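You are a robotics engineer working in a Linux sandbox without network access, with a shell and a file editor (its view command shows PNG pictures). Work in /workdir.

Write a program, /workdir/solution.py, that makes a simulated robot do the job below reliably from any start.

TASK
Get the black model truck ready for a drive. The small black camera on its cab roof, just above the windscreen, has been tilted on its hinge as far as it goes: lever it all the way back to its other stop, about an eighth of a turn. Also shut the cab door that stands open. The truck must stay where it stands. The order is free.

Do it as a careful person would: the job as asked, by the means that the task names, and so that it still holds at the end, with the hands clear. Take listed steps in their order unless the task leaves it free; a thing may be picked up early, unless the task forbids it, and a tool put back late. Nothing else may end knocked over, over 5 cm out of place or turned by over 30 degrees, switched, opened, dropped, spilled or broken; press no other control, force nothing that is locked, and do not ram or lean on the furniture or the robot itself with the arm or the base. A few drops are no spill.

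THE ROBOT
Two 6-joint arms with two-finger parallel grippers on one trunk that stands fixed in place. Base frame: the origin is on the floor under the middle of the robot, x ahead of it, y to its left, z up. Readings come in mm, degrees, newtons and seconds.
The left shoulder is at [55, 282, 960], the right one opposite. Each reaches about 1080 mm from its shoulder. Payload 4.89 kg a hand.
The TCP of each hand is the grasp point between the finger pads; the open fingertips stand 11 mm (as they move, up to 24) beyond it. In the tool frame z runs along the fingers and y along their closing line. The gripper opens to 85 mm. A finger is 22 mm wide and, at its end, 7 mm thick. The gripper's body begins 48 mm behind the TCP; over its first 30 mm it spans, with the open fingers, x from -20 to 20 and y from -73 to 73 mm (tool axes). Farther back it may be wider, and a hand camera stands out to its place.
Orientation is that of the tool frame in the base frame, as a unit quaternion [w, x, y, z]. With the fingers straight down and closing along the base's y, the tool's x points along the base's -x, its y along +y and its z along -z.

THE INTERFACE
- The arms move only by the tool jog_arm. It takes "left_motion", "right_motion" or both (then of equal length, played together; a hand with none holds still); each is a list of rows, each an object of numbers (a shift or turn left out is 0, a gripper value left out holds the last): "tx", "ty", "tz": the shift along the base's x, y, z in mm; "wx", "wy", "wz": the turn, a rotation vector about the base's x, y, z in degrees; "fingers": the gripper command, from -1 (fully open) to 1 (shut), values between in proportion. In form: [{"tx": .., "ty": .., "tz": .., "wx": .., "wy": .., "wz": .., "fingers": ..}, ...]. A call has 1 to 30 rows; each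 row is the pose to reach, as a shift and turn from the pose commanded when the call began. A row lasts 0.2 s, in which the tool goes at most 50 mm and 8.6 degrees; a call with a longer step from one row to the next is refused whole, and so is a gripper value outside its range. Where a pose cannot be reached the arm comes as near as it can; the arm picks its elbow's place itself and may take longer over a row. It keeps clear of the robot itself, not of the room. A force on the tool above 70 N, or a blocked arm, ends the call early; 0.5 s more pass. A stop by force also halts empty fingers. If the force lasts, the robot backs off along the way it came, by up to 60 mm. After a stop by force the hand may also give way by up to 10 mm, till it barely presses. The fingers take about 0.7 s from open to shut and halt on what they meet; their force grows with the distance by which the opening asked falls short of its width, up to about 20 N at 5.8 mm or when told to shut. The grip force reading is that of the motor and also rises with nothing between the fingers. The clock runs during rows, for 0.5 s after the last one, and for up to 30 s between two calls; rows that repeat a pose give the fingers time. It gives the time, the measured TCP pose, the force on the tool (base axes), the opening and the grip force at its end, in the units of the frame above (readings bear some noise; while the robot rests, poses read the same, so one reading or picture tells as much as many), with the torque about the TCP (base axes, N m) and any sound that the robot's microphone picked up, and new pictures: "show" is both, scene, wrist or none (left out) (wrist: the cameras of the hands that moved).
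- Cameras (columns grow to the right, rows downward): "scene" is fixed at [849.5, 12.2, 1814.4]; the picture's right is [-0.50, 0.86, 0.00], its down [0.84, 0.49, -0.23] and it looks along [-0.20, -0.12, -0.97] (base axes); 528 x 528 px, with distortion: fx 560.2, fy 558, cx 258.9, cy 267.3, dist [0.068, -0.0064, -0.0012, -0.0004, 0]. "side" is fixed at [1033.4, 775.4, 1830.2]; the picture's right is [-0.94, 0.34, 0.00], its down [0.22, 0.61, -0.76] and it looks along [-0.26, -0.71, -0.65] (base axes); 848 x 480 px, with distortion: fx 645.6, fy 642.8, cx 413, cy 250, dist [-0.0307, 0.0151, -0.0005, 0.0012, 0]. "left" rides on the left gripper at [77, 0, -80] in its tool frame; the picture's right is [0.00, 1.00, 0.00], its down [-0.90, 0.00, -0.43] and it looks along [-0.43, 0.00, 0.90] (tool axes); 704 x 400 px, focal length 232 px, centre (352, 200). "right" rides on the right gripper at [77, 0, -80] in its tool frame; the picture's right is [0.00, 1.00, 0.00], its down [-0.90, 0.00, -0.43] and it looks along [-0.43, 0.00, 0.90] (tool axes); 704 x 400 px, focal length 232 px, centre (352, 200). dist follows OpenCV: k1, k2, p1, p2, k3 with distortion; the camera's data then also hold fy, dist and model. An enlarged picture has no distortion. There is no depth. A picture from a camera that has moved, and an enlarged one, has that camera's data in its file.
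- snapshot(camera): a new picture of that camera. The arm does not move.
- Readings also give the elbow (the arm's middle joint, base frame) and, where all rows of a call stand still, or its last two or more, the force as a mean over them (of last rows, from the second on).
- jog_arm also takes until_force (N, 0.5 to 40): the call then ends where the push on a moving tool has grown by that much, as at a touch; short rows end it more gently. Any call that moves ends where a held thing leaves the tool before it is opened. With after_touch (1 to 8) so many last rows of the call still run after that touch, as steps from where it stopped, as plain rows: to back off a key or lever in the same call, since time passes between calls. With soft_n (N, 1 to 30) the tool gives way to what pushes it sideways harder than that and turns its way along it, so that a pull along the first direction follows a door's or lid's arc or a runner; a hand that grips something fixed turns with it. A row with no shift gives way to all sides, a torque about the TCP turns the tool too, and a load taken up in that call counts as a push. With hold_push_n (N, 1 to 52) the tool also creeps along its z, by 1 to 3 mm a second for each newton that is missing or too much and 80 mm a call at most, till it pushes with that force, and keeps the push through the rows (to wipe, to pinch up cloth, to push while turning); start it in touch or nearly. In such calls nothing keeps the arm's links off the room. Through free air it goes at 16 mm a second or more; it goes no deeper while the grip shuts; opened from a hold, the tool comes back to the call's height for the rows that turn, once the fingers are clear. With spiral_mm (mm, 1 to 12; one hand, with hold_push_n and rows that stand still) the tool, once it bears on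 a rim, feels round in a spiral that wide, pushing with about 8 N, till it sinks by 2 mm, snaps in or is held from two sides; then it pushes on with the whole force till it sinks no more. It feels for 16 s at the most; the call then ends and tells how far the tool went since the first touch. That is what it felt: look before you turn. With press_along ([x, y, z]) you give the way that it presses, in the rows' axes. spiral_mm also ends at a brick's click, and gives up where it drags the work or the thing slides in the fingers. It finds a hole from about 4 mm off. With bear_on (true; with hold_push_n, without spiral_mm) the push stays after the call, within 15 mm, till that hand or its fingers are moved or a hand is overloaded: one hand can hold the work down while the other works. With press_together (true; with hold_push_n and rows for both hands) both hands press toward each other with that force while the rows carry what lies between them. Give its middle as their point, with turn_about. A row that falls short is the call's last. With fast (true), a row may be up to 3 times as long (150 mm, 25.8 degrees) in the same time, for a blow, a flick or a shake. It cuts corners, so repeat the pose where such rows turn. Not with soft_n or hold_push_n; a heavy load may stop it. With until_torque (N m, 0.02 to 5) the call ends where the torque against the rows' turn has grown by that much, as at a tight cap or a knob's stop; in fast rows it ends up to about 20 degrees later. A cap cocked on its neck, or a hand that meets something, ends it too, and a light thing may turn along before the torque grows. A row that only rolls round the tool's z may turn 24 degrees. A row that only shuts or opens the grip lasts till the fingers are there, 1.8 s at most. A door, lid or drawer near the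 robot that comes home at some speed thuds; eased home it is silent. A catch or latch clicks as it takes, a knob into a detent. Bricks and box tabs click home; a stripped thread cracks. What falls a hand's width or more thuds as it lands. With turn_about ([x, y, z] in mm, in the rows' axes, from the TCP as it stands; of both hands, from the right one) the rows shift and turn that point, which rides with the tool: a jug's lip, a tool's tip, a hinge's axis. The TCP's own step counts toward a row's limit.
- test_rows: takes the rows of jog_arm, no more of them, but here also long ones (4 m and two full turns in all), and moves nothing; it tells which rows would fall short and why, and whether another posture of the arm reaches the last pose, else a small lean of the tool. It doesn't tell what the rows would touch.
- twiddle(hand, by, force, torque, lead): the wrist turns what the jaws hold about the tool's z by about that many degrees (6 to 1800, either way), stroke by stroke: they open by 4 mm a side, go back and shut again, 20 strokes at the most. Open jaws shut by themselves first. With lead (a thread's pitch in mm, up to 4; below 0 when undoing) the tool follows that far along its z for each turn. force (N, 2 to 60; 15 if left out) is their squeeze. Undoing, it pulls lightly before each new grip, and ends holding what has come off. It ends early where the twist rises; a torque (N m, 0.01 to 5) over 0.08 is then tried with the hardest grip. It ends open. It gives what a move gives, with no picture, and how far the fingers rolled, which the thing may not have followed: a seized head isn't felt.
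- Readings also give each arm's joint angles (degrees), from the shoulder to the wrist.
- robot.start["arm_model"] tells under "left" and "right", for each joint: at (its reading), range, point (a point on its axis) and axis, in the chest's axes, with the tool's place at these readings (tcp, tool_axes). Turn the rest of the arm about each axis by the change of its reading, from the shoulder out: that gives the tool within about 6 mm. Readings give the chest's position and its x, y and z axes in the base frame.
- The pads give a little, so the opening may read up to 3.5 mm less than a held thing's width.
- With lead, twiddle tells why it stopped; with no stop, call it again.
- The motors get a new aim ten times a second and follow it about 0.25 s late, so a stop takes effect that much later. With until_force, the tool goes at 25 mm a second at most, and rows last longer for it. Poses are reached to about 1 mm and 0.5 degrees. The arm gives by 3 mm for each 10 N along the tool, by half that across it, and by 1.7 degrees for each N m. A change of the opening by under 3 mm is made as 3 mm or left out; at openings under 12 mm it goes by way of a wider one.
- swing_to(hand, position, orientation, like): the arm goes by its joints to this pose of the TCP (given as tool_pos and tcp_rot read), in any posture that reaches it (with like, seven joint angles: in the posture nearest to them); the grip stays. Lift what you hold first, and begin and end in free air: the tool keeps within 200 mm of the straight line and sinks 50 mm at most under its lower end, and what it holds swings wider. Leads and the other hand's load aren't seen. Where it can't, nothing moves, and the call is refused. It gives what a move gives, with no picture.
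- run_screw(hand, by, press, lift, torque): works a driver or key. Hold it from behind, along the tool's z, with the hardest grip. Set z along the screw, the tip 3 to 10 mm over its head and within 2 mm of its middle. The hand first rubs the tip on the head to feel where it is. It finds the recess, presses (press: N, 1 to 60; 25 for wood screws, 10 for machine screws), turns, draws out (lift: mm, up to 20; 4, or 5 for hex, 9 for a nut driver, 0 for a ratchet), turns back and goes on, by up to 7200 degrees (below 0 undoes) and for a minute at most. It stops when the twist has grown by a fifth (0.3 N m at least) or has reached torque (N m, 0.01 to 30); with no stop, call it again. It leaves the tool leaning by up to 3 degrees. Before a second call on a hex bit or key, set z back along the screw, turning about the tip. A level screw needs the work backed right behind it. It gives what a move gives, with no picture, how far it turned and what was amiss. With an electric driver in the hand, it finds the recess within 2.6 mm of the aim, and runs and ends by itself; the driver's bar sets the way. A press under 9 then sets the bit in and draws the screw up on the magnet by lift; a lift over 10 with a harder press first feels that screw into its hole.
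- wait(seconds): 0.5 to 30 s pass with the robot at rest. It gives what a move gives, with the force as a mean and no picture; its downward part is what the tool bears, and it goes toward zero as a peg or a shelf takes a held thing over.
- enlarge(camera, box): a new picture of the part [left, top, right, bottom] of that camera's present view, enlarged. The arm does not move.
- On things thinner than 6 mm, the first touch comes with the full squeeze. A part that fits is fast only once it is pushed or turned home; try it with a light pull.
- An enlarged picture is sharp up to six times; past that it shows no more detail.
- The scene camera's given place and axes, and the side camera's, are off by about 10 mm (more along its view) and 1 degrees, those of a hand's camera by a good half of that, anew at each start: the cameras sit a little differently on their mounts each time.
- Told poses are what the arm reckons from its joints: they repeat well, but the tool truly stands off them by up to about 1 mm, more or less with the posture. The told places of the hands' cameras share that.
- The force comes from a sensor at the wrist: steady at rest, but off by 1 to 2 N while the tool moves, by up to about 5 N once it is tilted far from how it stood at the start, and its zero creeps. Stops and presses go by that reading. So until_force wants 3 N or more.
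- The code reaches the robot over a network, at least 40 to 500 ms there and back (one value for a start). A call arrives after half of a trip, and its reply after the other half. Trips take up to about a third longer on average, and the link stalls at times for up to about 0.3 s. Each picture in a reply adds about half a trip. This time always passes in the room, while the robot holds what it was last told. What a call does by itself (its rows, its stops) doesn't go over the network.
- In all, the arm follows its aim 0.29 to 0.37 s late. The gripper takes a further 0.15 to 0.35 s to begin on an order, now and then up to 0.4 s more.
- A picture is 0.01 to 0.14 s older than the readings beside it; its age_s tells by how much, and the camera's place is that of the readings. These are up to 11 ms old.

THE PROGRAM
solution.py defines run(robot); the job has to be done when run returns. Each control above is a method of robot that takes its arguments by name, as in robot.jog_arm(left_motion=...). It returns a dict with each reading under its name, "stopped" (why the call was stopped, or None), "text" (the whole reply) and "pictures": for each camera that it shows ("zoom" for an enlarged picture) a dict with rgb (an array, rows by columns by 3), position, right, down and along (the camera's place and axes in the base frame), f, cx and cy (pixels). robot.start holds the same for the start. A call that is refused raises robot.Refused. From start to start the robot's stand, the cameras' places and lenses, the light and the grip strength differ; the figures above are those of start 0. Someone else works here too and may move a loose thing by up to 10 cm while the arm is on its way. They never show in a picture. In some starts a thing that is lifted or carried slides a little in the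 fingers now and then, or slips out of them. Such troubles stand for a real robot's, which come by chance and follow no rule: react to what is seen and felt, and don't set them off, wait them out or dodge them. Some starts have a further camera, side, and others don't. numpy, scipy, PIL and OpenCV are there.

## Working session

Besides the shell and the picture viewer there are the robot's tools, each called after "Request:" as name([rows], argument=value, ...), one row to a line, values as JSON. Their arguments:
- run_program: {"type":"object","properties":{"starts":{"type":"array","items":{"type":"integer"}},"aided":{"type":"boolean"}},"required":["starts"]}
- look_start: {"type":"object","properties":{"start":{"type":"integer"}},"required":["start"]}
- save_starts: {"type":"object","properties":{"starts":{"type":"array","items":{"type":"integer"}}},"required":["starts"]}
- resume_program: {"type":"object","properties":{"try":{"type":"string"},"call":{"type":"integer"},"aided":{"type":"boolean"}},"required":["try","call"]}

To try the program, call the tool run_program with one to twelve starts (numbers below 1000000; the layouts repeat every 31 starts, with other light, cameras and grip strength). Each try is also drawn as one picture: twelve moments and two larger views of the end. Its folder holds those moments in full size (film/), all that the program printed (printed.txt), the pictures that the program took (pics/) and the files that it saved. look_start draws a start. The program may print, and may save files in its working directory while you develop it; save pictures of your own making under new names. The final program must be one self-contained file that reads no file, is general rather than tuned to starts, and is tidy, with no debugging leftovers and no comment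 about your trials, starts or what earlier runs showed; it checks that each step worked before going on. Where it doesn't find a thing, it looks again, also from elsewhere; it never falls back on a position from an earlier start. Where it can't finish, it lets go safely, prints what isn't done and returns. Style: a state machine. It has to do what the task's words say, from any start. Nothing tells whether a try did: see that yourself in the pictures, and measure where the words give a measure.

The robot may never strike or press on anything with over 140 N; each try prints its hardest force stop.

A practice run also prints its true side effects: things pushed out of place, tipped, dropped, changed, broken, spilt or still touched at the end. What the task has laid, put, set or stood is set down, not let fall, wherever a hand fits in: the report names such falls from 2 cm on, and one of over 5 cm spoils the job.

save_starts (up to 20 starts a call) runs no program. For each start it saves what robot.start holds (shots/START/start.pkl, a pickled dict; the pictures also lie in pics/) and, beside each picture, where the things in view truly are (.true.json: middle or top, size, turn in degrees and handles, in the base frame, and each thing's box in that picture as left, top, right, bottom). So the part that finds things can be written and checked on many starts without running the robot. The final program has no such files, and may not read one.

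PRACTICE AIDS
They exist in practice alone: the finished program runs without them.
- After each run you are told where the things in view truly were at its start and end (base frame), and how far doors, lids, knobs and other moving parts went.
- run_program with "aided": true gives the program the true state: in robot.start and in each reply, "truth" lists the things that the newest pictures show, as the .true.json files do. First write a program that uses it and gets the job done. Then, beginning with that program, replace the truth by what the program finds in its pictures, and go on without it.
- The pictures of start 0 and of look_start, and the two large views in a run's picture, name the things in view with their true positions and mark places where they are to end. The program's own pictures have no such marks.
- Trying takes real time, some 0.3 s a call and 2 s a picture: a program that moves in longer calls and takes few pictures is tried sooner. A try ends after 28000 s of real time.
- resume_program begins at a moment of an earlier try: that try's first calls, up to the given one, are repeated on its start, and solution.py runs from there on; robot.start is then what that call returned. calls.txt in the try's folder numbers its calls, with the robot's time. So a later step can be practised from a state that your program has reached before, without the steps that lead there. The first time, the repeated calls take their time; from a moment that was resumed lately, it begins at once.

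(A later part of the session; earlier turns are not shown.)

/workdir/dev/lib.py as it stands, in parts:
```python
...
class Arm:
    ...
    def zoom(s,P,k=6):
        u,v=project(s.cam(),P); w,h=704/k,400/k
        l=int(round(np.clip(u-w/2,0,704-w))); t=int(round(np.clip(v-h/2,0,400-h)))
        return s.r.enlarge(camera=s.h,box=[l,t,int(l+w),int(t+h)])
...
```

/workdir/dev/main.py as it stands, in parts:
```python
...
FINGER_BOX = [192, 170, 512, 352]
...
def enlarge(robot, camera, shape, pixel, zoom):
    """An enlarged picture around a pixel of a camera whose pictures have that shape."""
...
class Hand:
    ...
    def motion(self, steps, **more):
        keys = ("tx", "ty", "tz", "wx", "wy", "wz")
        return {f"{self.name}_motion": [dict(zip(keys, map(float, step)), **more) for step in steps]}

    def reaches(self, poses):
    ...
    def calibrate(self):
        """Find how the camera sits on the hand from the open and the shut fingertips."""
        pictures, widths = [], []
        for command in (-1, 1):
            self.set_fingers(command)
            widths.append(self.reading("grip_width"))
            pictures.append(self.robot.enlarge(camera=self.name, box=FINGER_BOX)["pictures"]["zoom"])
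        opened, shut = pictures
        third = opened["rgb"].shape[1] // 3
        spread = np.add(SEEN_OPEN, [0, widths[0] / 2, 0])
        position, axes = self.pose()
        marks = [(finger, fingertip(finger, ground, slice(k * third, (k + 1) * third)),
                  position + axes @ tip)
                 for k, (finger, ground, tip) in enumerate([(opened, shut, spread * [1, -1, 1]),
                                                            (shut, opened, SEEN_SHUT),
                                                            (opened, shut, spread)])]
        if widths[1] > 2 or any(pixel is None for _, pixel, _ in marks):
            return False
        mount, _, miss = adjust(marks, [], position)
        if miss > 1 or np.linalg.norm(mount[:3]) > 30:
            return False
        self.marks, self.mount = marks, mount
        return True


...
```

Request:
run_program(starts=[1,4,7,10,13,16,18,20], aided=true)

```text
start 1: the program ran to its end; ended at 83 s after 55 calls; force stops 0; side effects: none; picture: runs/022_start1/film.png
truly, at the start (base frame, mm): truck camera middle [1001.0, 42.0, 938.0], turned to 48.0 degrees (shut 0.0, open 48.0); cab door middle [909.0, 54.0, 862.0], turned to 50.0 degrees (shut 0.0, open 65.0)
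truly, at the end (base frame, mm): truck camera middle [1001.0, 43.0, 936.0], turned to -0.0 degrees (shut 0.0, open 48.0); cab door middle [941.0, 42.0, 862.0], turned to 0.0 degrees (shut 0.0, open 65.0)
truly, parts that move: truck camera turns from 0 (shut) to 48 (open) degrees: 48 at the start, -0 to 48 on the way, -0 at the end; cab door turns from 0 (shut) to 65 (open) degrees: 50 at the start, 0 to 50 on the way, 0 at the end; cab door turns from 0 (shut) to 65 (open) degrees: 50 at the start, 0 to 50 on the way, 0 at the end; video aerial turns from -50 (shut) to 50 (open) degrees: 0 at the start, 0 to 0 on the way, -0 at the end; cooling fan turns from 0 (shut) to 360 (open) degrees: 0 at the start, 0 to 0 on the way, -0 at the end; video lead turns from -50 (shut) to 50 (open) degrees: 0 at the start, 0 to 0.2 on the way, 0.2 at the end; video loom turns from -25 (shut) to 25 (open) degrees: -0 at the start, -0 to -0 on the way, -0 at the end; motor lead turns from 0 (shut) to 60 (open) degrees: -0 at the start, -0 to -0 on the way, -0 at the end
       click [[2.1, 0.5, 5.4]]
y 41.1 check_lens 48.6 left [] [1.4, 0.1, 0.5, -0.5] door -1.0 0.0 tilt 48.0 48.0
y 40.8 check_lens 62.4 left [] [1.4, -0.2, 0.6, -0.5] door -1.0 0.0 tilt 10.0 10.3
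      stopped in row 9 (left hand): the force on the too None [[3.0, 0.7, 6.8]]
y 40.7 check_lens 76.9 left [] [1.4, 0.7, 0.6, -0.5] door -1.0 0.0 tilt -0.5 -0.0
Done: the cab door is shut and the roof camera is at its stop.

start 4: the program ran to its end; ended at 72 s after 53 calls; force stops 0; side effects: none; picture: runs/022_start4/film.png
truly, at the start (base frame, mm): truck camera middle [1001.0, 42.0, 938.0], turned to 48.0 degrees (shut 0.0, open 48.0); cab door middle [909.0, 54.0, 862.0], turned to 50.0 degrees (shut 0.0, open 65.0); radio aerial middle [923.0, -127.0, 859.0], turned to 0.6 degrees (shut -45.0, open 3.0)
truly, at the end (base frame, mm): truck camera middle [1001.0, 43.0, 936.0], turned to -0.0 degrees (shut 0.0, open 48.0); cab door middle [941.0, 42.0, 862.0], turned to 0.0 degrees (shut 0.0, open 65.0); radio aerial middle [923.0, -127.0, 858.0], turned to 1.1 degrees (shut -45.0, open 3.0)
truly, parts that move: truck camera turns from 0 (shut) to 48 (open) degrees: 48 at the start, -0 to 48 on the way, -0 at the end; cab door turns from 0 (shut) to 65 (open) degrees: 50 at the start, 0 to 50 on the way, 0 at the end; radio aerial turns from -45 (shut) to 3 (open) degrees: 0.6 at the start, 0.6 to 1.1 on the way, 1.1 at the end; cab door turns from 0 (shut) to 65 (open) degrees: 50 at the start, 0 to 50 on the way, 0 at the end; video aerial turns from -50 (shut) to 50 (open) degrees: 0 at the start, 0 to 0 on the way, 0 at the end; cooling fan turns from 0 (shut) to 360 (open) degrees: 0 at the start, 0 to 0 on the way, -0 at the end; video lead turns from -50 (shut) to 50 (open) degrees: 0 at the start, 0 to 0.1 on the way, 0.1 at the end; video loom turns from -25 (shut) to 25 (open) degrees: -0 at the start, -0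 to -0 on the way, -0 at the end
       click [[-0.8, 0.6, 0.8]]
y 41.1 check_lens 40.7 left [] [1.0, 0.1, -0.7, -0.5] door 0.0 0.0 tilt 48.0 48.0
y 40.6 check_lens 53.6 left [] [1.0, 0.6, -0.5, -0.5] door 0.0 0.0 tilt 10.0 9.9
      stopped in row 8 (left hand): the force on the too None [[0.2, 0.5, 2.1]]
y 40.9 check_lens 66.5 left [] [1.0, 0.9, -0.7, -0.5] door 0.0 0.0 tilt 0.0 -0.0
Done: the cab door is shut and the roof camera is at its stop.

start 7: the program ran to its end; ended at 86 s after 54 calls; force stops 0; side effects: none; picture: runs/022_start7/film.png
truly, at the start (base frame, mm): truck camera middle [1001.0, 42.0, 938.0], turned to 48.0 degrees (shut 0.0, open 48.0); cab door middle [909.0, 54.0, 862.0], turned to 50.0 degrees (shut 0.0, open 65.0)
truly, at the end (base frame, mm): truck camera middle [1001.0, 41.0, 936.0], turned to -0.0 degrees (shut 0.0, open 48.0); cab door middle [941.0, 40.0, 862.0], turned to 0.0 degrees (shut 0.0, open 65.0)
truly, parts that move: truck camera turns from 0 (shut) to 48 (open) degrees: 48 at the start, -0 to 48 on the way, -0 at the end; cab door turns from 0 (shut) to 65 (open) degrees: 50 at the start, 0 to 50 on the way, 0 at the end; cab door turns from 0 (shut) to 65 (open) degrees: 50 at the start, 0 to 50 on the way, 0 at the end; video aerial turns from -50 (shut) to 50 (open) degrees: 0 at the start, 0 to 0 on the way, 0 at the end; cooling fan turns from 0 (shut) to 360 (open) degrees: 0 at the start, 0 to 0 on the way, 0 at the end; video lead turns from -50 (shut) to 50 (open) degrees: 0 at the start, 0 to 0.1 on the way, 0.1 at the end; video loom turns from -25 (shut) to 25 (open) degrees: -0 at the start, -0 to -0 on the way, -0 at the end; motor lead turns from 0 (shut) to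 60 (open) degrees: -0 at the start, -0 to -0 on the way, -0 at the end
       click [[-0.6, -0.3, -1.4]]
y 40.5 check_lens 51.0 left [] [1.1, -0.5, -0.1, -0.5] door 0.5 0.0 tilt 48.5 48.0
y 38.7 check_lens 65.6 left [] [1.0, -0.3, -0.4, -0.5] door 0.5 0.0 tilt 8.5 9.9
      stopped in row 9 (left hand): the force on the too None [[0.0, -0.4, 0.1]]
y 38.0 check_lens 80.3 left [] [1.0, -0.0, -0.6, -0.5] door 0.5 0.0 tilt -0.5 -0.0
Done: the cab door is shut and the roof camera is at its stop.

start 10: the program ran to its end; ended at 81 s after 54 calls; force stops 0; side effects: none; picture: runs/022_start10/film.png
truly, at the start (base frame, mm): truck camera middle [1001.0, 42.0, 938.0], turned to 48.0 degrees (shut 0.0, open 48.0); cab door middle [909.0, 54.0, 862.0], turned to 50.0 degrees (shut 0.0, open 65.0); radio aerial middle [923.0, -127.0, 859.0], turned to 0.6 degrees (shut -45.0, open 3.0); motor lead middle [947.0, -65.0, 863.0], turned to -0.0 degrees (shut 0.0, open 60.0)
truly, at the end (base frame, mm): truck camera middle [1001.0, 43.0, 936.0], turned to -0.0 degrees (shut 0.0, open 48.0); cab door middle [941.0, 41.0, 862.0], turned to 0.0 degrees (shut 0.0, open 65.0); radio aerial middle [923.0, -128.0, 858.0], turned to 1.2 degrees (shut -45.0, open 3.0); motor lead middle [947.0, -66.0, 863.0], turned to -0.0 degrees (shut 0.0, open 60.0)
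truly, parts that move: truck camera turns from 0 (shut) to 48 (open) degrees: 48 at the start, -0 to 48 on the way, -0 at the end; cab door turns from 0 (shut) to 65 (open) degrees: 50 at the start, 0 to 50 on the way, 0 at the end; radio aerial turns from -45 (shut) to 3 (open) degrees: 0.6 at the start, 0.6 to 1.2 on the way, 1.2 at the end; motor lead turns from 0 (shut) to 60 (open) degrees: -0 at the start, -0 to -0 on the way, -0 at the end; cab door turns from 0 (shut) to 65 (open) degrees: 50 at the start, 0 to 50 on the way, 0 at the end; video aerial turns from -50 (shut) to 50 (open) degrees: 0 at the start, 0 to 0 on the way, 0 at the end; cooling fan turns from 0 (shut) to 360 (open) degrees: 0 at the start, 0 to 0 on the way, 0 at the end; video lead turns from -50 (shut) to 50 (open) degrees: 0 at the start, 0 to 0.2 on the way, 0.2 at the end
       click [[-1.4, -0.1, -0.2]]
y 40.3 check_lens 46.5 left [] [0.8, -0.7, -0.8, -0.5] door -0.5 0.0 tilt 48.0 48.0
y 39.3 check_lens 60.7 left [] [0.7, -0.7, -1.0, -0.5] door -0.5 0.0 tilt 8.5 9.1
      stopped in row 7 (left hand): the force on the too None [[-0.4, -0.7, 1.3]]
y 39.2 check_lens 74.5 left [] [0.7, -0.8, -0.7, -0.5] door -0.5 0.0 tilt -0.5 -0.0
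Done: the cab door is shut and the roof camera is at its stop.

start 13: the program ran to its end; ended at 79 s after 55 calls; force stops 0; side effects: none; picture: runs/022_start13/film.png
truly, at the start (base frame, mm): truck camera middle [1001.0, 42.0, 938.0], turned to 48.0 degrees (shut 0.0, open 48.0); cab door middle [909.0, 54.0, 862.0], turned to 50.0 degrees (shut 0.0, open 65.0)
truly, at the end (base frame, mm): truck camera middle [1001.0, 43.0, 936.0], turned to -0.0 degrees (shut 0.0, open 48.0); cab door middle [941.0, 42.0, 862.0], turned to 0.0 degrees (shut 0.0, open 65.0)
truly, parts that move: truck camera turns from 0 (shut) to 48 (open) degrees: 48 at the start, -0 to 48 on the way, -0 at the end; cab door turns from 0 (shut) to 65 (open) degrees: 50 at the start, 0 to 50 on the way, 0 at the end; cab door turns from 0 (shut) to 65 (open) degrees: 50 at the start, 50 to 50 on the way, 50 at the end; video aerial turns from -50 (shut) to 50 (open) degrees: 0 at the start, 0 to 0 on the way, 0 at the end; cooling fan turns from 0 (shut) to 360 (open) degrees: 0 at the start, 0 to 0 on the way, -0 at the end; video lead turns from -50 (shut) to 50 (open) degrees: 0 at the start, 0 to 0.1 on the way, 0.1 at the end; video loom turns from -25 (shut) to 25 (open) degrees: -0 at the start, -0 to -0 on the way, -0 at the end; motor lead turns from 0 (shut) to 60 (open) degrees: -0 at the start, -0 to -0 on the way, -0 at the end
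       click [[-0.4, 0.6, -0.1]]
y 41.0 check_lens 46.1 left [] [0.6, 0.0, -0.5, -0.5] door -0.5 0.0 tilt 48.5 48.0
y 40.2 check_lens 59.8 left [] [0.6, 0.2, -0.7, -0.5] door -0.5 0.0 tilt 4.5 4.6
      stopped in row 7 (left hand): the force on the too None [[0.9, 0.6, 1.5]]
y 40.8 check_lens 73.0 left [] [0.6, 0.8, -0.7, -0.5] door -0.5 0.0 tilt -0.5 -0.0
Done: the cab door is shut and the roof camera is at its stop.

start 16: the program ran to its end; ended at 77 s after 54 calls; force stops 0; side effects: none; picture: runs/022_start16/film.png
truly, at the start (base frame, mm): truck camera middle [1001.0, 42.0, 938.0], turned to 48.0 degrees (shut 0.0, open 48.0); cab door middle [909.0, 54.0, 862.0], turned to 50.0 degrees (shut 0.0, open 65.0)
truly, at the end (base frame, mm): truck camera middle [1001.0, 44.0, 936.0], turned to -0.0 degrees (shut 0.0, open 48.0); cab door middle [941.0, 42.0, 862.0], turned to 0.0 degrees (shut 0.0, open 65.0)
truly, parts that move: truck camera turns from 0 (shut) to 48 (open) degrees: 48 at the start, -0 to 48 on the way, -0 at the end; cab door turns from 0 (shut) to 65 (open) degrees: 50 at the start, 0 to 50 on the way, 0 at the end; cab door turns from 0 (shut) to 65 (open) degrees: 50 at the start, 0 to 50 on the way, 0 at the end; video aerial turns from -50 (shut) to 50 (open) degrees: 0 at the start, 0 to 0 on the way, -0 at the end; cooling fan turns from 0 (shut) to 360 (open) degrees: 0 at the start, 0 to 0 on the way, -0 at the end; video lead turns from -50 (shut) to 50 (open) degrees: 0 at the start, 0 to 0.1 on the way, 0.1 at the end; video loom turns from -25 (shut) to 25 (open) degrees: -0 at the start, -0 to -0 on the way, -0 at the end; motor lead turns from 0 (shut) to 60 (open) degrees: -0 at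 the start, -0 to -0 on the way, -0 at the end
       click [[-1.1, -1.7, -0.3]]
y 41.0 check_lens 44.2 left [] [0.6, -0.0, -0.6, -0.5] door -0.5 0.0 tilt 48.0 48.0
y 40.6 check_lens 57.8 left [] [0.6, -0.4, -0.8, -0.5] door -0.5 0.0 tilt 7.5 8.7
      stopped in row 8 (left hand): the force on the too None [[0.1, -2.1, 1.2]]
y 40.7 check_lens 71.3 left [] [0.6, -0.3, -0.7, -0.5] door -0.5 0.0 tilt -1.5 -0.0
Done: the cab door is shut and the roof camera is at its stop.

start 18: the program ran to its end; ended at 75 s after 54 calls; force stops 0; side effects: none; picture: runs/022_start18/film.png
truly, at the start (base frame, mm): truck camera middle [1001.0, 42.0, 938.0], turned to 48.0 degrees (shut 0.0, open 48.0); cab door middle [909.0, 54.0, 862.0], turned to 50.0 degrees (shut 0.0, open 65.0)
truly, at the end (base frame, mm): truck camera middle [1001.0, 43.0, 936.0], turned to -0.0 degrees (shut 0.0, open 48.0); cab door middle [941.0, 41.0, 862.0], turned to 0.0 degrees (shut 0.0, open 65.0)
truly, parts that move: truck camera turns from 0 (shut) to 48 (open) degrees: 48 at the start, -0 to 48 on the way, -0 at the end; cab door turns from 0 (shut) to 65 (open) degrees: 50 at the start, 0 to 50 on the way, 0 at the end; cab door turns from 0 (shut) to 65 (open) degrees: 50 at the start, 0 to 50 on the way, 0 at the end; video aerial turns from -50 (shut) to 50 (open) degrees: 0 at the start, 0 to 0 on the way, 0 at the end; cooling fan turns from 0 (shut) to 360 (open) degrees: 0 at the start, 0 to 0 on the way, 0 at the end; video lead turns from -50 (shut) to 50 (open) degrees: 0 at the start, 0 to 0.1 on the way, 0.1 at the end; video loom turns from -25 (shut) to 25 (open) degrees: -0 at the start, -0 to -0 on the way, -0 at the end; motor lead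 turns from 0 (shut) to 60 (open) degrees: -0 at the start, -0 to -0 on the way, -0 at the end
       click [[-2.2, 4.0, -6.7]]
y 40.6 check_lens 42.8 left [] [0.0, -0.4, -1.3, -0.5] door -0.5 0.0 tilt 49.0 48.0
y 40.2 check_lens 56.3 left [] [0.0, 0.2, -1.4, -0.5] door -0.5 0.0 tilt 4.5 4.8
      stopped in row 8 (left hand): the force on the too None [[-1.5, 3.9, -5.2]]
y 40.0 check_lens 69.3 left [] [-0.0, -0.0, -1.4, -0.5] door -0.5 0.0 tilt -0.5 -0.0
Done: the cab door is shut and the roof camera is at its stop.

start 20: the program ran to its end; ended at 92 s after 55 calls; force stops 0; side effects: none; picture: runs/022_start20/film.png
truly, at the start (base frame, mm): truck camera middle [1001.0, 42.0, 938.0], turned to 48.0 degrees (shut 0.0, open 48.0); cab door middle [909.0, 54.0, 862.0], turned to 50.0 degrees (shut 0.0, open 65.0); radio aerial middle [923.0, -127.0, 859.0], turned to 0.6 degrees (shut -45.0, open 3.0); motor lead middle [947.0, -65.0, 863.0], turned to -0.0 degrees (shut 0.0, open 60.0); battery socket middle [971.0, -93.0, 869.0], turned to 0.0 degrees (shut -25.0, open 0.0); rear wheel middle [931.0, -82.0, 796.0], turned to 0.0 degrees (shut 0.0, open 360.0); video loom middle [987.0, -51.0, 898.0], turned to -0.0 degrees (shut -25.0, open 25.0)
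truly, at the end (base frame, mm): truck camera middle [1001.0, 42.0, 936.0], turned to -0.0 degrees (shut 0.0, open 48.0); cab door middle [941.0, 40.0, 862.0], turned to 0.0 degrees (shut 0.0, open 65.0); radio aerial middle [923.0, -129.0, 858.0], turned to 1.2 degrees (shut -45.0, open 3.0); motor lead middle [947.0, -67.0, 863.0], turned to -0.0 degrees (shut 0.0, open 60.0); battery socket middle [971.0, -95.0, 869.0], turned to 0.0 degrees (shut -25.0, open 0.0); rear wheel middle [931.0, -84.0, 796.0], turned to -3.5 degrees (shut 0.0, open 360.0); video loom middle [987.0, -53.0, 898.0], turned to -0.0 degrees (shut -25.0, open 25.0); video lead middle [999.0, -42.0, 935.0], turned to 0.2 degrees (shut -50.0, open 50.0)
truly, parts that move: truck camera turns from 0 (shut) to 48 (open) degrees: 48 at the start, -0 to 48 on the way, -0 at the end; cab door turns from 0 (shut) to 65 (open) degrees: 50 at the start, 0 to 50 on the way, 0 at the end; radio aerial turns from -45 (shut) to 3 (open) degrees: 0.6 at the start, 0.6 to 1.2 on the way, 1.2 at the end; motor lead turns from 0 (shut) to 60 (open) degrees: -0 at the start, -0 to -0 on the way, -0 at the end; battery socket turns from -25 (shut) to 0 (open) degrees: 0 at the start, 0 to 0 on the way, 0 at the end; rear wheel turns from 0 (shut) to 360 (open) degrees: 0 at the start, -3.5 to 0 on the way, -3.5 at the end; video loom turns from -25 (shut) to 25 (open) degrees: -0 at the start, -0 to -0 on the way, -0 at the end; cab door turns from 0 (shut) to 65 (open) degrees: 50 at the start, 0 to 50 on the way, 0 at the end
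       click [[0.8, -1.8, 0.8]]
y 40.0 check_lens 55.0 left [] [0.8, -1.0, -0.4, -1.0] door 0.0 0.0 tilt 48.0 48.0
y 38.2 check_lens 70.1 left [] [0.7, -0.8, -0.6, -1.0] door 0.0 0.0 tilt 7.0 8.6
      stopped in row 9 (left hand): the force on the too None [[1.5, -1.7, 2.3]]
y 37.7 check_lens 85.1 left [] [0.7, -1.3, -0.3, -1.0] door 0.0 0.0 tilt -1.5 -0.0
Done: the cab door is shut and the roof camera is at its stop.
```

View /workdir/runs/022_start13/film.png

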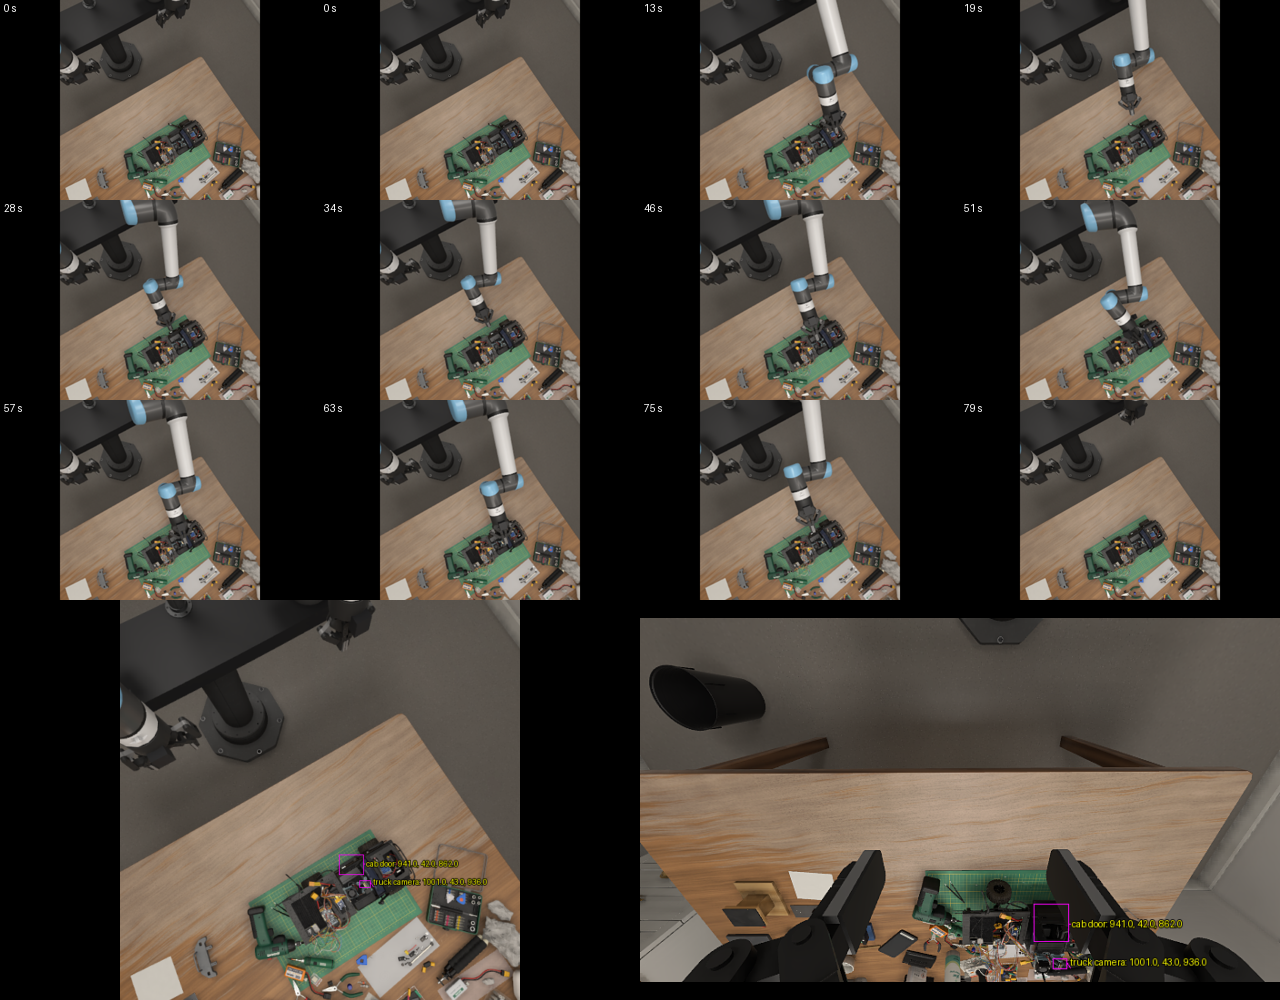

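```bash
cd /workdir && cp dev/main.py solution.py && awk 'length>100{print FILENAME": "FNR": "length}' solution.py; python3 -m pyflakes solution.py 2>&1 | head; python3 - <<'EOF'
import ast,re
src=open('solution.py').read(); t=ast.parse(src)
names=[n.targets[0].id for n in t.body if isinstance(n,ast.Assign) and isinstance(n.targets[0],ast.Name)]+[n.name for n in ast.walk(t) if isinstance(n,(ast.FunctionDef,ast.ClassDef))]
print([n for n in names if len(re.findall(r'\b'+n+r'\b',src))<2])
EOF
grep -n -i -E "truth|open\(|pickle|debug|trial|start [0-9]" solution.py; sed -n 320,340p solution.py
```

```text
solution.py: 399: 101
solution.py: 454: 101
python3.13: No module named pyflakes
['find', 'survey', 'choose_hand', 'locate', 'check_door', 'shut_door', 'check_lens', 'lever_lens', 'press_lens']

    for reach, step in ((25, 2), (4, 0.5)):
        pixels = [pixel for _, pixel in sight_all(truck, reach)]
        mount, hinge, miss = adjust(marks, list(zip(pictures, pixels)), truck.hinge)
        truck = max((Truck(hinge, truck.yaw + step * k) for k in range(-4, 5)),
                    key=lambda pose: sum(score for score, _ in sight_all(pose, 2)))
    return truck, mount, miss < 2 and all(score > SURE for score, _ in sight_all(truck, 2))


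def door_angle(picture, mount, truck):
    """The door's angle, from where its silver handle is on its arc; None if not seen."""
    view, bright = View(picture, mount), np.sqrt(smoothed(picture).min(axis=2))
    tries = []
    for angle in np.arange(-8, 70, 0.5):
        handle = DOOR_HINGE + HANDLE @ turn("z", -angle).T
        score, shift = match(bright, *draw(view, truck, [([handle], 1)], margin=4), slack=6)
        tries.append((score - 0.01 * np.linalg.norm(shift), angle))
    score, angle = max(tries)
    return angle if score > 0.55 else None
```

```bash
cd /workdir && python3 - <<'EOF'
s=open('dev/main.py').read()
def rep(a,b):
    global s
    assert s.count(a)==1,a
    s=s.replace(a,b)
rep('''        return {f"{self.name}_motion": [dict(zip(keys, map(float, step)), **more) for step in steps]}
''','''        rows = [dict(zip(keys, map(float, step)), **more) for step in steps]
        return {f"{self.name}_motion": rows}
''')
rep('''            pictures.append(self.robot.enlarge(camera=self.name, box=FINGER_BOX)["pictures"]["zoom"])
''','''            reply = self.robot.enlarge(camera=self.name, box=FINGER_BOX)
            pictures.append(reply["pictures"]["zoom"])
''')
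open('dev/main.py','w').write(s)
EOF
cp dev/main.py solution.py; awk 'length>100' solution.py; python3 -c "import ast;ast.parse(open('solution.py').read())"; md5sum solution.py
```

```text
d1576e2ee929fc6ea709d2146b6f2b7f  solution.py
```

Request:
run_program(starts=[101,202,303,404,505,606,707,808,909,1010,1111,1212])

```text
start 101: the program ran to its end; ended at 76 s after 55 calls; force stops 0; side effects: none; picture: runs/023_start101/film.png
truly, at the start (base frame, mm): truck camera middle [1001.0, -8.0, 938.0], turned to 48.0 degrees (shut 0.0, open 48.0); cab door middle [909.0, 4.0, 862.0], turned to 50.0 degrees (shut 0.0, open 65.0)
truly, at the end (base frame, mm): truck camera middle [1001.0, -6.0, 936.0], turned to -0.0 degrees (shut 0.0, open 48.0); cab door middle [941.0, -8.0, 862.0], turned to 0.0 degrees (shut 0.0, open 65.0)
truly, parts that move: truck camera turns from 0 (shut) to 48 (open) degrees: 48 at the start, -0 to 48 on the way, -0 at the end; cab door turns from 0 (shut) to 65 (open) degrees: 50 at the start, 0 to 50 on the way, 0 at the end; cab door turns from 0 (shut) to 65 (open) degrees: 50 at the start, 0 to 50 on the way, 0 at the end; video aerial turns from -50 (shut) to 50 (open) degrees: 0 at the start, 0 to 0 on the way, -0 at the end; cooling fan turns from 0 (shut) to 360 (open) degrees: 0 at the start, 0 to 0 on the way, -0 at the end; video lead turns from -50 (shut) to 50 (open) degrees: 0 at the start, 0 to 0.1 on the way, 0.1 at the end; video loom turns from -25 (shut) to 25 (open) degrees: -0 at the start, -0 to -0 on the way, -0 at the end; motor lead turns from 0 (shut) to 60 (open) degrees: -0 at the start, -0 to -0 on the way, -0 at the end
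Done: the cab door is shut and the roof camera is at its stop.

start 202: the program ran to its end; ended at 85 s after 54 calls; force stops 0; side effects: none; picture: runs/023_start202/film.png
truly, at the start (base frame, mm): truck camera middle [1001.0, 42.0, 938.0], turned to 48.0 degrees (shut 0.0, open 48.0); cab door middle [909.0, 54.0, 862.0], turned to 50.0 degrees (shut 0.0, open 65.0)
truly, at the end (base frame, mm): truck camera middle [1001.0, 43.0, 936.0], turned to -0.0 degrees (shut 0.0, open 48.0); cab door middle [941.0, 42.0, 862.0], turned to 0.0 degrees (shut 0.0, open 65.0)
truly, parts that move: truck camera turns from 0 (shut) to 48 (open) degrees: 48 at the start, -0 to 48 on the way, -0 at the end; cab door turns from 0 (shut) to 65 (open) degrees: 50 at the start, 0 to 50 on the way, 0 at the end; cab door turns from 0 (shut) to 65 (open) degrees: 50 at the start, 0 to 50 on the way, 0 at the end; video aerial turns from -50 (shut) to 50 (open) degrees: 0 at the start, 0 to 0 on the way, 0 at the end; cooling fan turns from 0 (shut) to 360 (open) degrees: 0 at the start, 0 to 0 on the way, -0 at the end; video lead turns from -50 (shut) to 50 (open) degrees: 0 at the start, 0 to 0.2 on the way, 0.2 at the end; video loom turns from -25 (shut) to 25 (open) degrees: -0 at the start, -0 to -0 on the way, -0 at the end; motor lead turns from 0 (shut) to 60 (open) degrees: -0 at the start, -0 to -0 on the way, -0 at the end
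Done: the cab door is shut and the roof camera is at its stop.

start 303: the program ran to its end; ended at 91 s after 54 calls; force stops 0; side effects: none; picture: runs/023_start303/film.png
truly, at the start (base frame, mm): truck camera middle [1001.0, 42.0, 938.0], turned to 48.0 degrees (shut 0.0, open 48.0); cab door middle [909.0, 54.0, 862.0], turned to 50.0 degrees (shut 0.0, open 65.0)
truly, at the end (base frame, mm): truck camera middle [1001.0, 44.0, 936.0], turned to -0.0 degrees (shut 0.0, open 48.0); cab door middle [941.0, 42.0, 862.0], turned to 0.0 degrees (shut 0.0, open 65.0)
truly, parts that move: truck camera turns from 0 (shut) to 48 (open) degrees: 48 at the start, -0 to 48 on the way, -0 at the end; cab door turns from 0 (shut) to 65 (open) degrees: 50 at the start, 0 to 50 on the way, 0 at the end; cab door turns from 0 (shut) to 65 (open) degrees: 50 at the start, 0 to 50 on the way, 0 at the end; video aerial turns from -50 (shut) to 50 (open) degrees: 0 at the start, 0 to 0 on the way, 0 at the end; cooling fan turns from 0 (shut) to 360 (open) degrees: 0 at the start, 0 to 0 on the way, -0 at the end; video lead turns from -50 (shut) to 50 (open) degrees: 0 at the start, 0 to 0.1 on the way, 0.1 at the end; video loom turns from -25 (shut) to 25 (open) degrees: -0 at the start, -0 to -0 on the way, -0 at the end; motor lead turns from 0 (shut) to 60 (open) degrees: -0 at the start, -0 to -0 on the way, -0 at the end
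Done: the cab door is shut and the roof camera is at its stop.

start 404: the program ran to its end; ended at 75 s after 53 calls; force stops 0; side effects: none; picture: runs/023_start404/film.png
truly, at the start (base frame, mm): truck camera middle [1001.0, 42.0, 938.0], turned to 48.0 degrees (shut 0.0, open 48.0); cab door middle [909.0, 54.0, 862.0], turned to 50.0 degrees (shut 0.0, open 65.0)
truly, at the end (base frame, mm): truck camera middle [1001.0, 42.0, 936.0], turned to -0.0 degrees (shut 0.0, open 48.0); cab door middle [941.0, 40.0, 862.0], turned to 0.0 degrees (shut 0.0, open 65.0)
truly, parts that move: truck camera turns from 0 (shut) to 48 (open) degrees: 48 at the start, -0 to 48 on the way, -0 at the end; cab door turns from 0 (shut) to 65 (open) degrees: 50 at the start, 0 to 50 on the way, 0 at the end; cab door turns from 0 (shut) to 65 (open) degrees: 50 at the start, 0 to 50 on the way, 0 at the end; video aerial turns from -50 (shut) to 50 (open) degrees: 0 at the start, 0 to 0 on the way, 0 at the end; cooling fan turns from 0 (shut) to 360 (open) degrees: 0 at the start, 0 to 0 on the way, 0 at the end; video lead turns from -50 (shut) to 50 (open) degrees: 0 at the start, 0 to 0.1 on the way, 0.1 at the end; video loom turns from -25 (shut) to 25 (open) degrees: -0 at the start, -0 to -0 on the way, -0 at the end; motor lead turns from 0 (shut) to 60 (open) degrees: -0 at the start, -0 to -0 on the way, -0 at the end
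Done: the cab door is shut and the roof camera is at its stop.

start 505: the program ran to its end; ended at 73 s after 54 calls; force stops 0; side effects: none; picture: runs/023_start505/film.png
truly, at the start (base frame, mm): truck camera middle [951.0, -8.0, 938.0], turned to 48.0 degrees (shut 0.0, open 48.0); cab door middle [859.0, 4.0, 862.0], turned to 50.0 degrees (shut 0.0, open 65.0); front wheel middle [882.0, 72.0, 796.0], turned to 0.0 degrees (shut 0.0, open 360.0)
truly, at the end (base frame, mm): truck camera middle [951.0, -6.0, 936.0], turned to -0.0 degrees (shut 0.0, open 48.0); cab door middle [891.0, -8.0, 862.0], turned to 0.0 degrees (shut 0.0, open 65.0); front wheel middle [881.0, 72.0, 796.0], turned to -0.0 degrees (shut 0.0, open 360.0)
truly, parts that move: truck camera turns from 0 (shut) to 48 (open) degrees: 48 at the start, -0 to 48 on the way, -0 at the end; cab door turns from 0 (shut) to 65 (open) degrees: 50 at the start, 0 to 50 on the way, 0 at the end; front wheel turns from 0 (shut) to 360 (open) degrees: 0 at the start, 0 to 0 on the way, -0 at the end; cab door turns from 0 (shut) to 65 (open) degrees: 50 at the start, 0 to 50 on the way, 0 at the end; video aerial turns from -50 (shut) to 50 (open) degrees: 0 at the start, 0 to 0 on the way, -0 at the end; cooling fan turns from 0 (shut) to 360 (open) degrees: 0 at the start, 0 to 0 on the way, -0 at the end; video lead turns from -50 (shut) to 50 (open) degrees: 0 at the start, 0 to 0.1 on the way, 0.1 at the end; video loom turns from -25 (shut) to 25 (open) degrees: -0 at the start, -0 to -0 on the way, -0 at the end
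Done: the cab door is shut and the roof camera is at its stop.

start 606: the program ran to its end; ended at 104 s after 55 calls; force stops 0; side effects: none; picture: runs/023_start606/film.png
truly, at the start (base frame, mm): truck camera middle [1001.0, -8.0, 938.0], turned to 48.0 degrees (shut 0.0, open 48.0); cab door middle [909.0, 4.0, 862.0], turned to 50.0 degrees (shut 0.0, open 65.0); radio aerial middle [922.0, -177.0, 859.0], turned to 0.6 degrees (shut -45.0, open 3.0)
truly, at the end (base frame, mm): truck camera middle [1001.0, -7.0, 936.0], turned to 0.0 degrees (shut 0.0, open 48.0); cab door middle [941.0, -8.0, 862.0], turned to 0.0 degrees (shut 0.0, open 65.0); radio aerial middle [923.0, -177.0, 858.0], turned to 1.3 degrees (shut -45.0, open 3.0)
truly, parts that move: truck camera turns from 0 (shut) to 48 (open) degrees: 48 at the start, -0 to 48 on the way, 0 at the end; cab door turns from 0 (shut) to 65 (open) degrees: 50 at the start, 0 to 50 on the way, 0 at the end; radio aerial turns from -45 (shut) to 3 (open) degrees: 0.6 at the start, 0.6 to 1.3 on the way, 1.3 at the end; motor lead turns from 0 (shut) to 60 (open) degrees: -0 at the start, -0 to -0 on the way, -0 at the end; cab door turns from 0 (shut) to 65 (open) degrees: 50 at the start, 0 to 50 on the way, 0 at the end; video aerial turns from -50 (shut) to 50 (open) degrees: 0 at the start, 0 to 0 on the way, 0 at the end; cooling fan turns from 0 (shut) to 360 (open) degrees: 0 at the start, 0 to 0 on the way, 0 at the end; video lead turns from -50 (shut) to 50 (open) degrees: 0 at the start, 0 to 0.2 on the way, 0.2 at the end
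Done: the cab door is shut and the roof camera is at its stop.

start 707: the program ran to its end; ended at 83 s after 55 calls; force stops 0; side effects: none; picture: runs/023_start707/film.png
truly, at the start (base frame, mm): truck camera middle [1001.0, -8.0, 938.0], turned to 48.0 degrees (shut 0.0, open 48.0); cab door middle [909.0, 4.0, 862.0], turned to 50.0 degrees (shut 0.0, open 65.0)
truly, at the end (base frame, mm): truck camera middle [1001.0, -7.0, 936.0], turned to -0.0 degrees (shut 0.0, open 48.0); cab door middle [941.0, -9.0, 862.0], turned to 0.0 degrees (shut 0.0, open 65.0)
truly, parts that move: truck camera turns from 0 (shut) to 48 (open) degrees: 48 at the start, -0 to 48 on the way, -0 at the end; cab door turns from 0 (shut) to 65 (open) degrees: 50 at the start, 0 to 50 on the way, 0 at the end; cab door turns from 0 (shut) to 65 (open) degrees: 50 at the start, 0 to 50 on the way, 0 at the end; video aerial turns from -50 (shut) to 50 (open) degrees: 0 at the start, 0 to 0 on the way, -0 at the end; cooling fan turns from 0 (shut) to 360 (open) degrees: 0 at the start, 0 to 0 on the way, -0 at the end; video lead turns from -50 (shut) to 50 (open) degrees: 0 at the start, 0 to 0.2 on the way, 0.2 at the end; video loom turns from -25 (shut) to 25 (open) degrees: -0 at the start, -0 to -0 on the way, -0 at the end; motor lead turns from 0 (shut) to 60 (open) degrees: -0 at the start, -0 to -0 on the way, -0 at the end
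Done: the cab door is shut and the roof camera is at its stop.

start 808: the program ran to its end; ended at 101 s after 55 calls; force stops 0; side effects: none; picture: runs/023_start808/film.png
truly, at the start (base frame, mm): truck camera middle [1001.0, -8.0, 938.0], turned to 48.0 degrees (shut 0.0, open 48.0); cab door middle [909.0, 4.0, 862.0], turned to 50.0 degrees (shut 0.0, open 65.0)
truly, at the end (base frame, mm): truck camera middle [1001.0, -6.0, 936.0], turned to -0.0 degrees (shut 0.0, open 48.0); cab door middle [941.0, -8.0, 862.0], turned to 0.0 degrees (shut 0.0, open 65.0)
truly, parts that move: truck camera turns from 0 (shut) to 48 (open) degrees: 48 at the start, -0 to 48 on the way, -0 at the end; cab door turns from 0 (shut) to 65 (open) degrees: 50 at the start, 0 to 50 on the way, 0 at the end; cab door turns from 0 (shut) to 65 (open) degrees: 50 at the start, 0 to 50 on the way, 0 at the end; video aerial turns from -50 (shut) to 50 (open) degrees: 0 at the start, 0 to 0 on the way, 0 at the end; cooling fan turns from 0 (shut) to 360 (open) degrees: 0 at the start, 0 to 0 on the way, 0 at the end; video lead turns from -50 (shut) to 50 (open) degrees: 0 at the start, 0 to 0.2 on the way, 0.2 at the end; video loom turns from -25 (shut) to 25 (open) degrees: -0 at the start, -0 to -0 on the way, -0 at the end; motor lead turns from 0 (shut) to 60 (open) degrees: -0 at the start, -0 to -0 on the way, -0 at the end
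Done: the cab door is shut and the roof camera is at its stop.

start 909: the program ran to its end; ended at 83 s after 54 calls; force stops 0; side effects: none; picture: runs/023_start909/film.png
truly, at the start (base frame, mm): truck camera middle [1001.0, 42.0, 938.0], turned to 48.0 degrees (shut 0.0, open 48.0); cab door middle [909.0, 54.0, 862.0], turned to 50.0 degrees (shut 0.0, open 65.0); radio aerial middle [923.0, -127.0, 859.0], turned to 0.6 degrees (shut -45.0, open 3.0)
truly, at the end (base frame, mm): truck camera middle [1001.0, 42.0, 936.0], turned to -0.0 degrees (shut 0.0, open 48.0); cab door middle [941.0, 41.0, 862.0], turned to 0.0 degrees (shut 0.0, open 65.0); radio aerial middle [923.0, -128.0, 858.0], turned to 1.1 degrees (shut -45.0, open 3.0)
truly, parts that move: truck camera turns from 0 (shut) to 48 (open) degrees: 48 at the start, -0 to 48 on the way, -0 at the end; cab door turns from 0 (shut) to 65 (open) degrees: 50 at the start, 0 to 50 on the way, 0 at the end; radio aerial turns from -45 (shut) to 3 (open) degrees: 0.6 at the start, 0.6 to 1.1 on the way, 1.1 at the end; cab door turns from 0 (shut) to 65 (open) degrees: 50 at the start, 0 to 50 on the way, 0 at the end; video aerial turns from -50 (shut) to 50 (open) degrees: 0 at the start, 0 to 0 on the way, 0 at the end; cooling fan turns from 0 (shut) to 360 (open) degrees: 0 at the start, 0 to 0 on the way, 0 at the end; video lead turns from -50 (shut) to 50 (open) degrees: 0 at the start, 0 to 0.1 on the way, 0.1 at the end; video loom turns from -25 (shut) to 25 (open) degrees: -0 at the start, -0 to -0 on the way, -0 at the end
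Done: the cab door is shut and the roof camera is at its stop.

start 1010: the program ran to its end; ended at 72 s after 54 calls; force stops 0; side effects: none; picture: runs/023_start1010/film.png
truly, at the start (base frame, mm): truck camera middle [1001.0, 42.0, 938.0], turned to 48.0 degrees (shut 0.0, open 48.0); cab door middle [909.0, 54.0, 862.0], turned to 50.0 degrees (shut 0.0, open 65.0)
truly, at the end (base frame, mm): truck camera middle [1001.0, 43.0, 936.0], turned to -0.0 degrees (shut 0.0, open 48.0); cab door middle [941.0, 42.0, 862.0], turned to 0.0 degrees (shut 0.0, open 65.0)
truly, parts that move: truck camera turns from 0 (shut) to 48 (open) degrees: 48 at the start, -0 to 48 on the way, -0 at the end; cab door turns from 0 (shut) to 65 (open) degrees: 50 at the start, 0 to 50 on the way, 0 at the end; cab door turns from 0 (shut) to 65 (open) degrees: 50 at the start, 0 to 50 on the way, 0 at the end; video aerial turns from -50 (shut) to 50 (open) degrees: 0 at the start, 0 to 0 on the way, 0 at the end; cooling fan turns from 0 (shut) to 360 (open) degrees: 0 at the start, 0 to 0 on the way, -0 at the end; video lead turns from -50 (shut) to 50 (open) degrees: 0 at the start, 0 to 0.1 on the way, 0.1 at the end; video loom turns from -25 (shut) to 25 (open) degrees: -0 at the start, -0 to -0 on the way, -0 at the end; motor lead turns from 0 (shut) to 60 (open) degrees: -0 at the start, -0 to -0 on the way, -0 at the end
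Done: the cab door is shut and the roof camera is at its stop.

start 1111: the program ran to its end; ended at 68 s after 52 calls; force stops 0; side effects: none; picture: runs/023_start1111/film.png
truly, at the start (base frame, mm): truck camera middle [1001.0, -8.0, 938.0], turned to 48.0 degrees (shut 0.0, open 48.0); cab door middle [909.0, 4.0, 862.0], turned to 50.0 degrees (shut 0.0, open 65.0); radio aerial middle [922.0, -177.0, 859.0], turned to 0.6 degrees (shut -45.0, open 3.0)
truly, at the end (base frame, mm): truck camera middle [1001.0, -7.0, 936.0], turned to -0.0 degrees (shut 0.0, open 48.0); cab door middle [941.0, -9.0, 862.0], turned to 0.0 degrees (shut 0.0, open 65.0); radio aerial middle [923.0, -178.0, 858.0], turned to 1.0 degrees (shut -45.0, open 3.0)
truly, parts that move: truck camera turns from 0 (shut) to 48 (open) degrees: 48 at the start, -0 to 48 on the way, -0 at the end; cab door turns from 0 (shut) to 65 (open) degrees: 50 at the start, 0 to 50 on the way, 0 at the end; radio aerial turns from -45 (shut) to 3 (open) degrees: 0.6 at the start, 0.6 to 1 on the way, 1 at the end; cab door turns from 0 (shut) to 65 (open) degrees: 50 at the start, 0 to 50 on the way, 0 at the end; video aerial turns from -50 (shut) to 50 (open) degrees: 0 at the start, 0 to 0 on the way, -0 at the end; cooling fan turns from 0 (shut) to 360 (open) degrees: 0 at the start, 0 to 0 on the way, -0 at the end; video lead turns from -50 (shut) to 50 (open) degrees: 0 at the start, 0 to 0.1 on the way, 0.1 at the end; video loom turns from -25 (shut) to 25 (open) degrees: -0 at the start, -0 to -0 on the way, -0 at the end
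Done: the cab door is shut and the roof camera is at its stop.

start 1212: the program ran to its end; ended at 83 s after 54 calls; force stops 0; side effects: none; picture: runs/023_start1212/film.png
truly, at the start (base frame, mm): truck camera middle [951.0, -8.0, 938.0], turned to 48.0 degrees (shut 0.0, open 48.0); cab door middle [859.0, 4.0, 862.0], turned to 50.0 degrees (shut 0.0, open 65.0); radio aerial middle [872.0, -177.0, 859.0], turned to 0.6 degrees (shut -45.0, open 3.0); motor lead middle [897.0, -115.0, 863.0], turned to -0.0 degrees (shut 0.0, open 60.0); battery socket middle [921.0, -143.0, 869.0], turned to 0.0 degrees (shut -25.0, open 0.0); video loom middle [937.0, -101.0, 898.0], turned to -0.0 degrees (shut -25.0, open 25.0); video lead middle [949.0, -89.0, 935.0], turned to 0.0 degrees (shut -50.0, open 50.0); rear wheel middle [881.0, -132.0, 796.0], turned to 0.0 degrees (shut 0.0, open 360.0)
truly, at the end (base frame, mm): truck camera middle [951.0, -7.0, 936.0], turned to -0.0 degrees (shut 0.0, open 48.0); cab door middle [891.0, -9.0, 862.0], turned to 0.0 degrees (shut 0.0, open 65.0); radio aerial middle [873.0, -178.0, 858.0], turned to 1.2 degrees (shut -45.0, open 3.0); motor lead middle [897.0, -115.0, 863.0], turned to -0.0 degrees (shut 0.0, open 60.0); battery socket middle [921.0, -144.0, 869.0], turned to 0.0 degrees (shut -25.0, open 0.0); video loom middle [937.0, -102.0, 898.0], turned to -0.0 degrees (shut -25.0, open 25.0); video lead middle [949.0, -90.0, 935.0], turned to 0.2 degrees (shut -50.0, open 50.0); rear wheel middle [881.0, -133.0, 796.0], turned to -1.5 degrees (shut 0.0, open 360.0)
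truly, parts that move: truck camera turns from 0 (shut) to 48 (open) degrees: 48 at the start, -0 to 48 on the way, -0 at the end; cab door turns from 0 (shut) to 65 (open) degrees: 50 at the start, 0 to 50 on the way, 0 at the end; radio aerial turns from -45 (shut) to 3 (open) degrees: 0.6 at the start, 0.6 to 1.2 on the way, 1.2 at the end; motor lead turns from 0 (shut) to 60 (open) degrees: -0 at the start, -0 to -0 on the way, -0 at the end; battery socket turns from -25 (shut) to 0 (open) degrees: 0 at the start, 0 to 0 on the way, 0 at the end; video loom turns from -25 (shut) to 25 (open) degrees: -0 at the start, -0 to -0 on the way, -0 at the end; video lead turns from -50 (shut) to 50 (open) degrees: 0 at the start, 0 to 0.2 on the way, 0.2 at the end; rear wheel turns from 0 (shut) to 360 (open) degrees: 0 at the start, -1.5 to 0 on the way, -1.5 at the end
Done: the cab door is shut and the roof camera is at its stop.
```

```bash
cd /workdir && python3 - <<'EOF'
import cv2,glob,numpy as np
rows=[]
for r in ('022_start13','023_start404','023_start505','023_start606'):
    fs=sorted(glob.glob(f'runs/{r}/pics/*zoom.png'))
    pick=[fs[-4],fs[-3],fs[-2],fs[-1]]
    rows.append(np.hstack([np.clip(255*(cv2.resize(cv2.imread(f),(440,250))[::-1,::-1]/255.)**0.6,0,255).astype(np.uint8) for f in pick]))
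cv2.imwrite('m1.png',np.vstack(rows))
print([31*k+r for k,r in zip((77,153,420,999,1500,2345,4100,6789,9000,15000,21000,30000),(21,22,23,27,28,29,30,0,7,6,12,20))])
EOF
```

```text
[2408, 4765, 13043, 30996, 46528, 72724, 127130, 210459, 279007, 465006, 651012, 930020]
```

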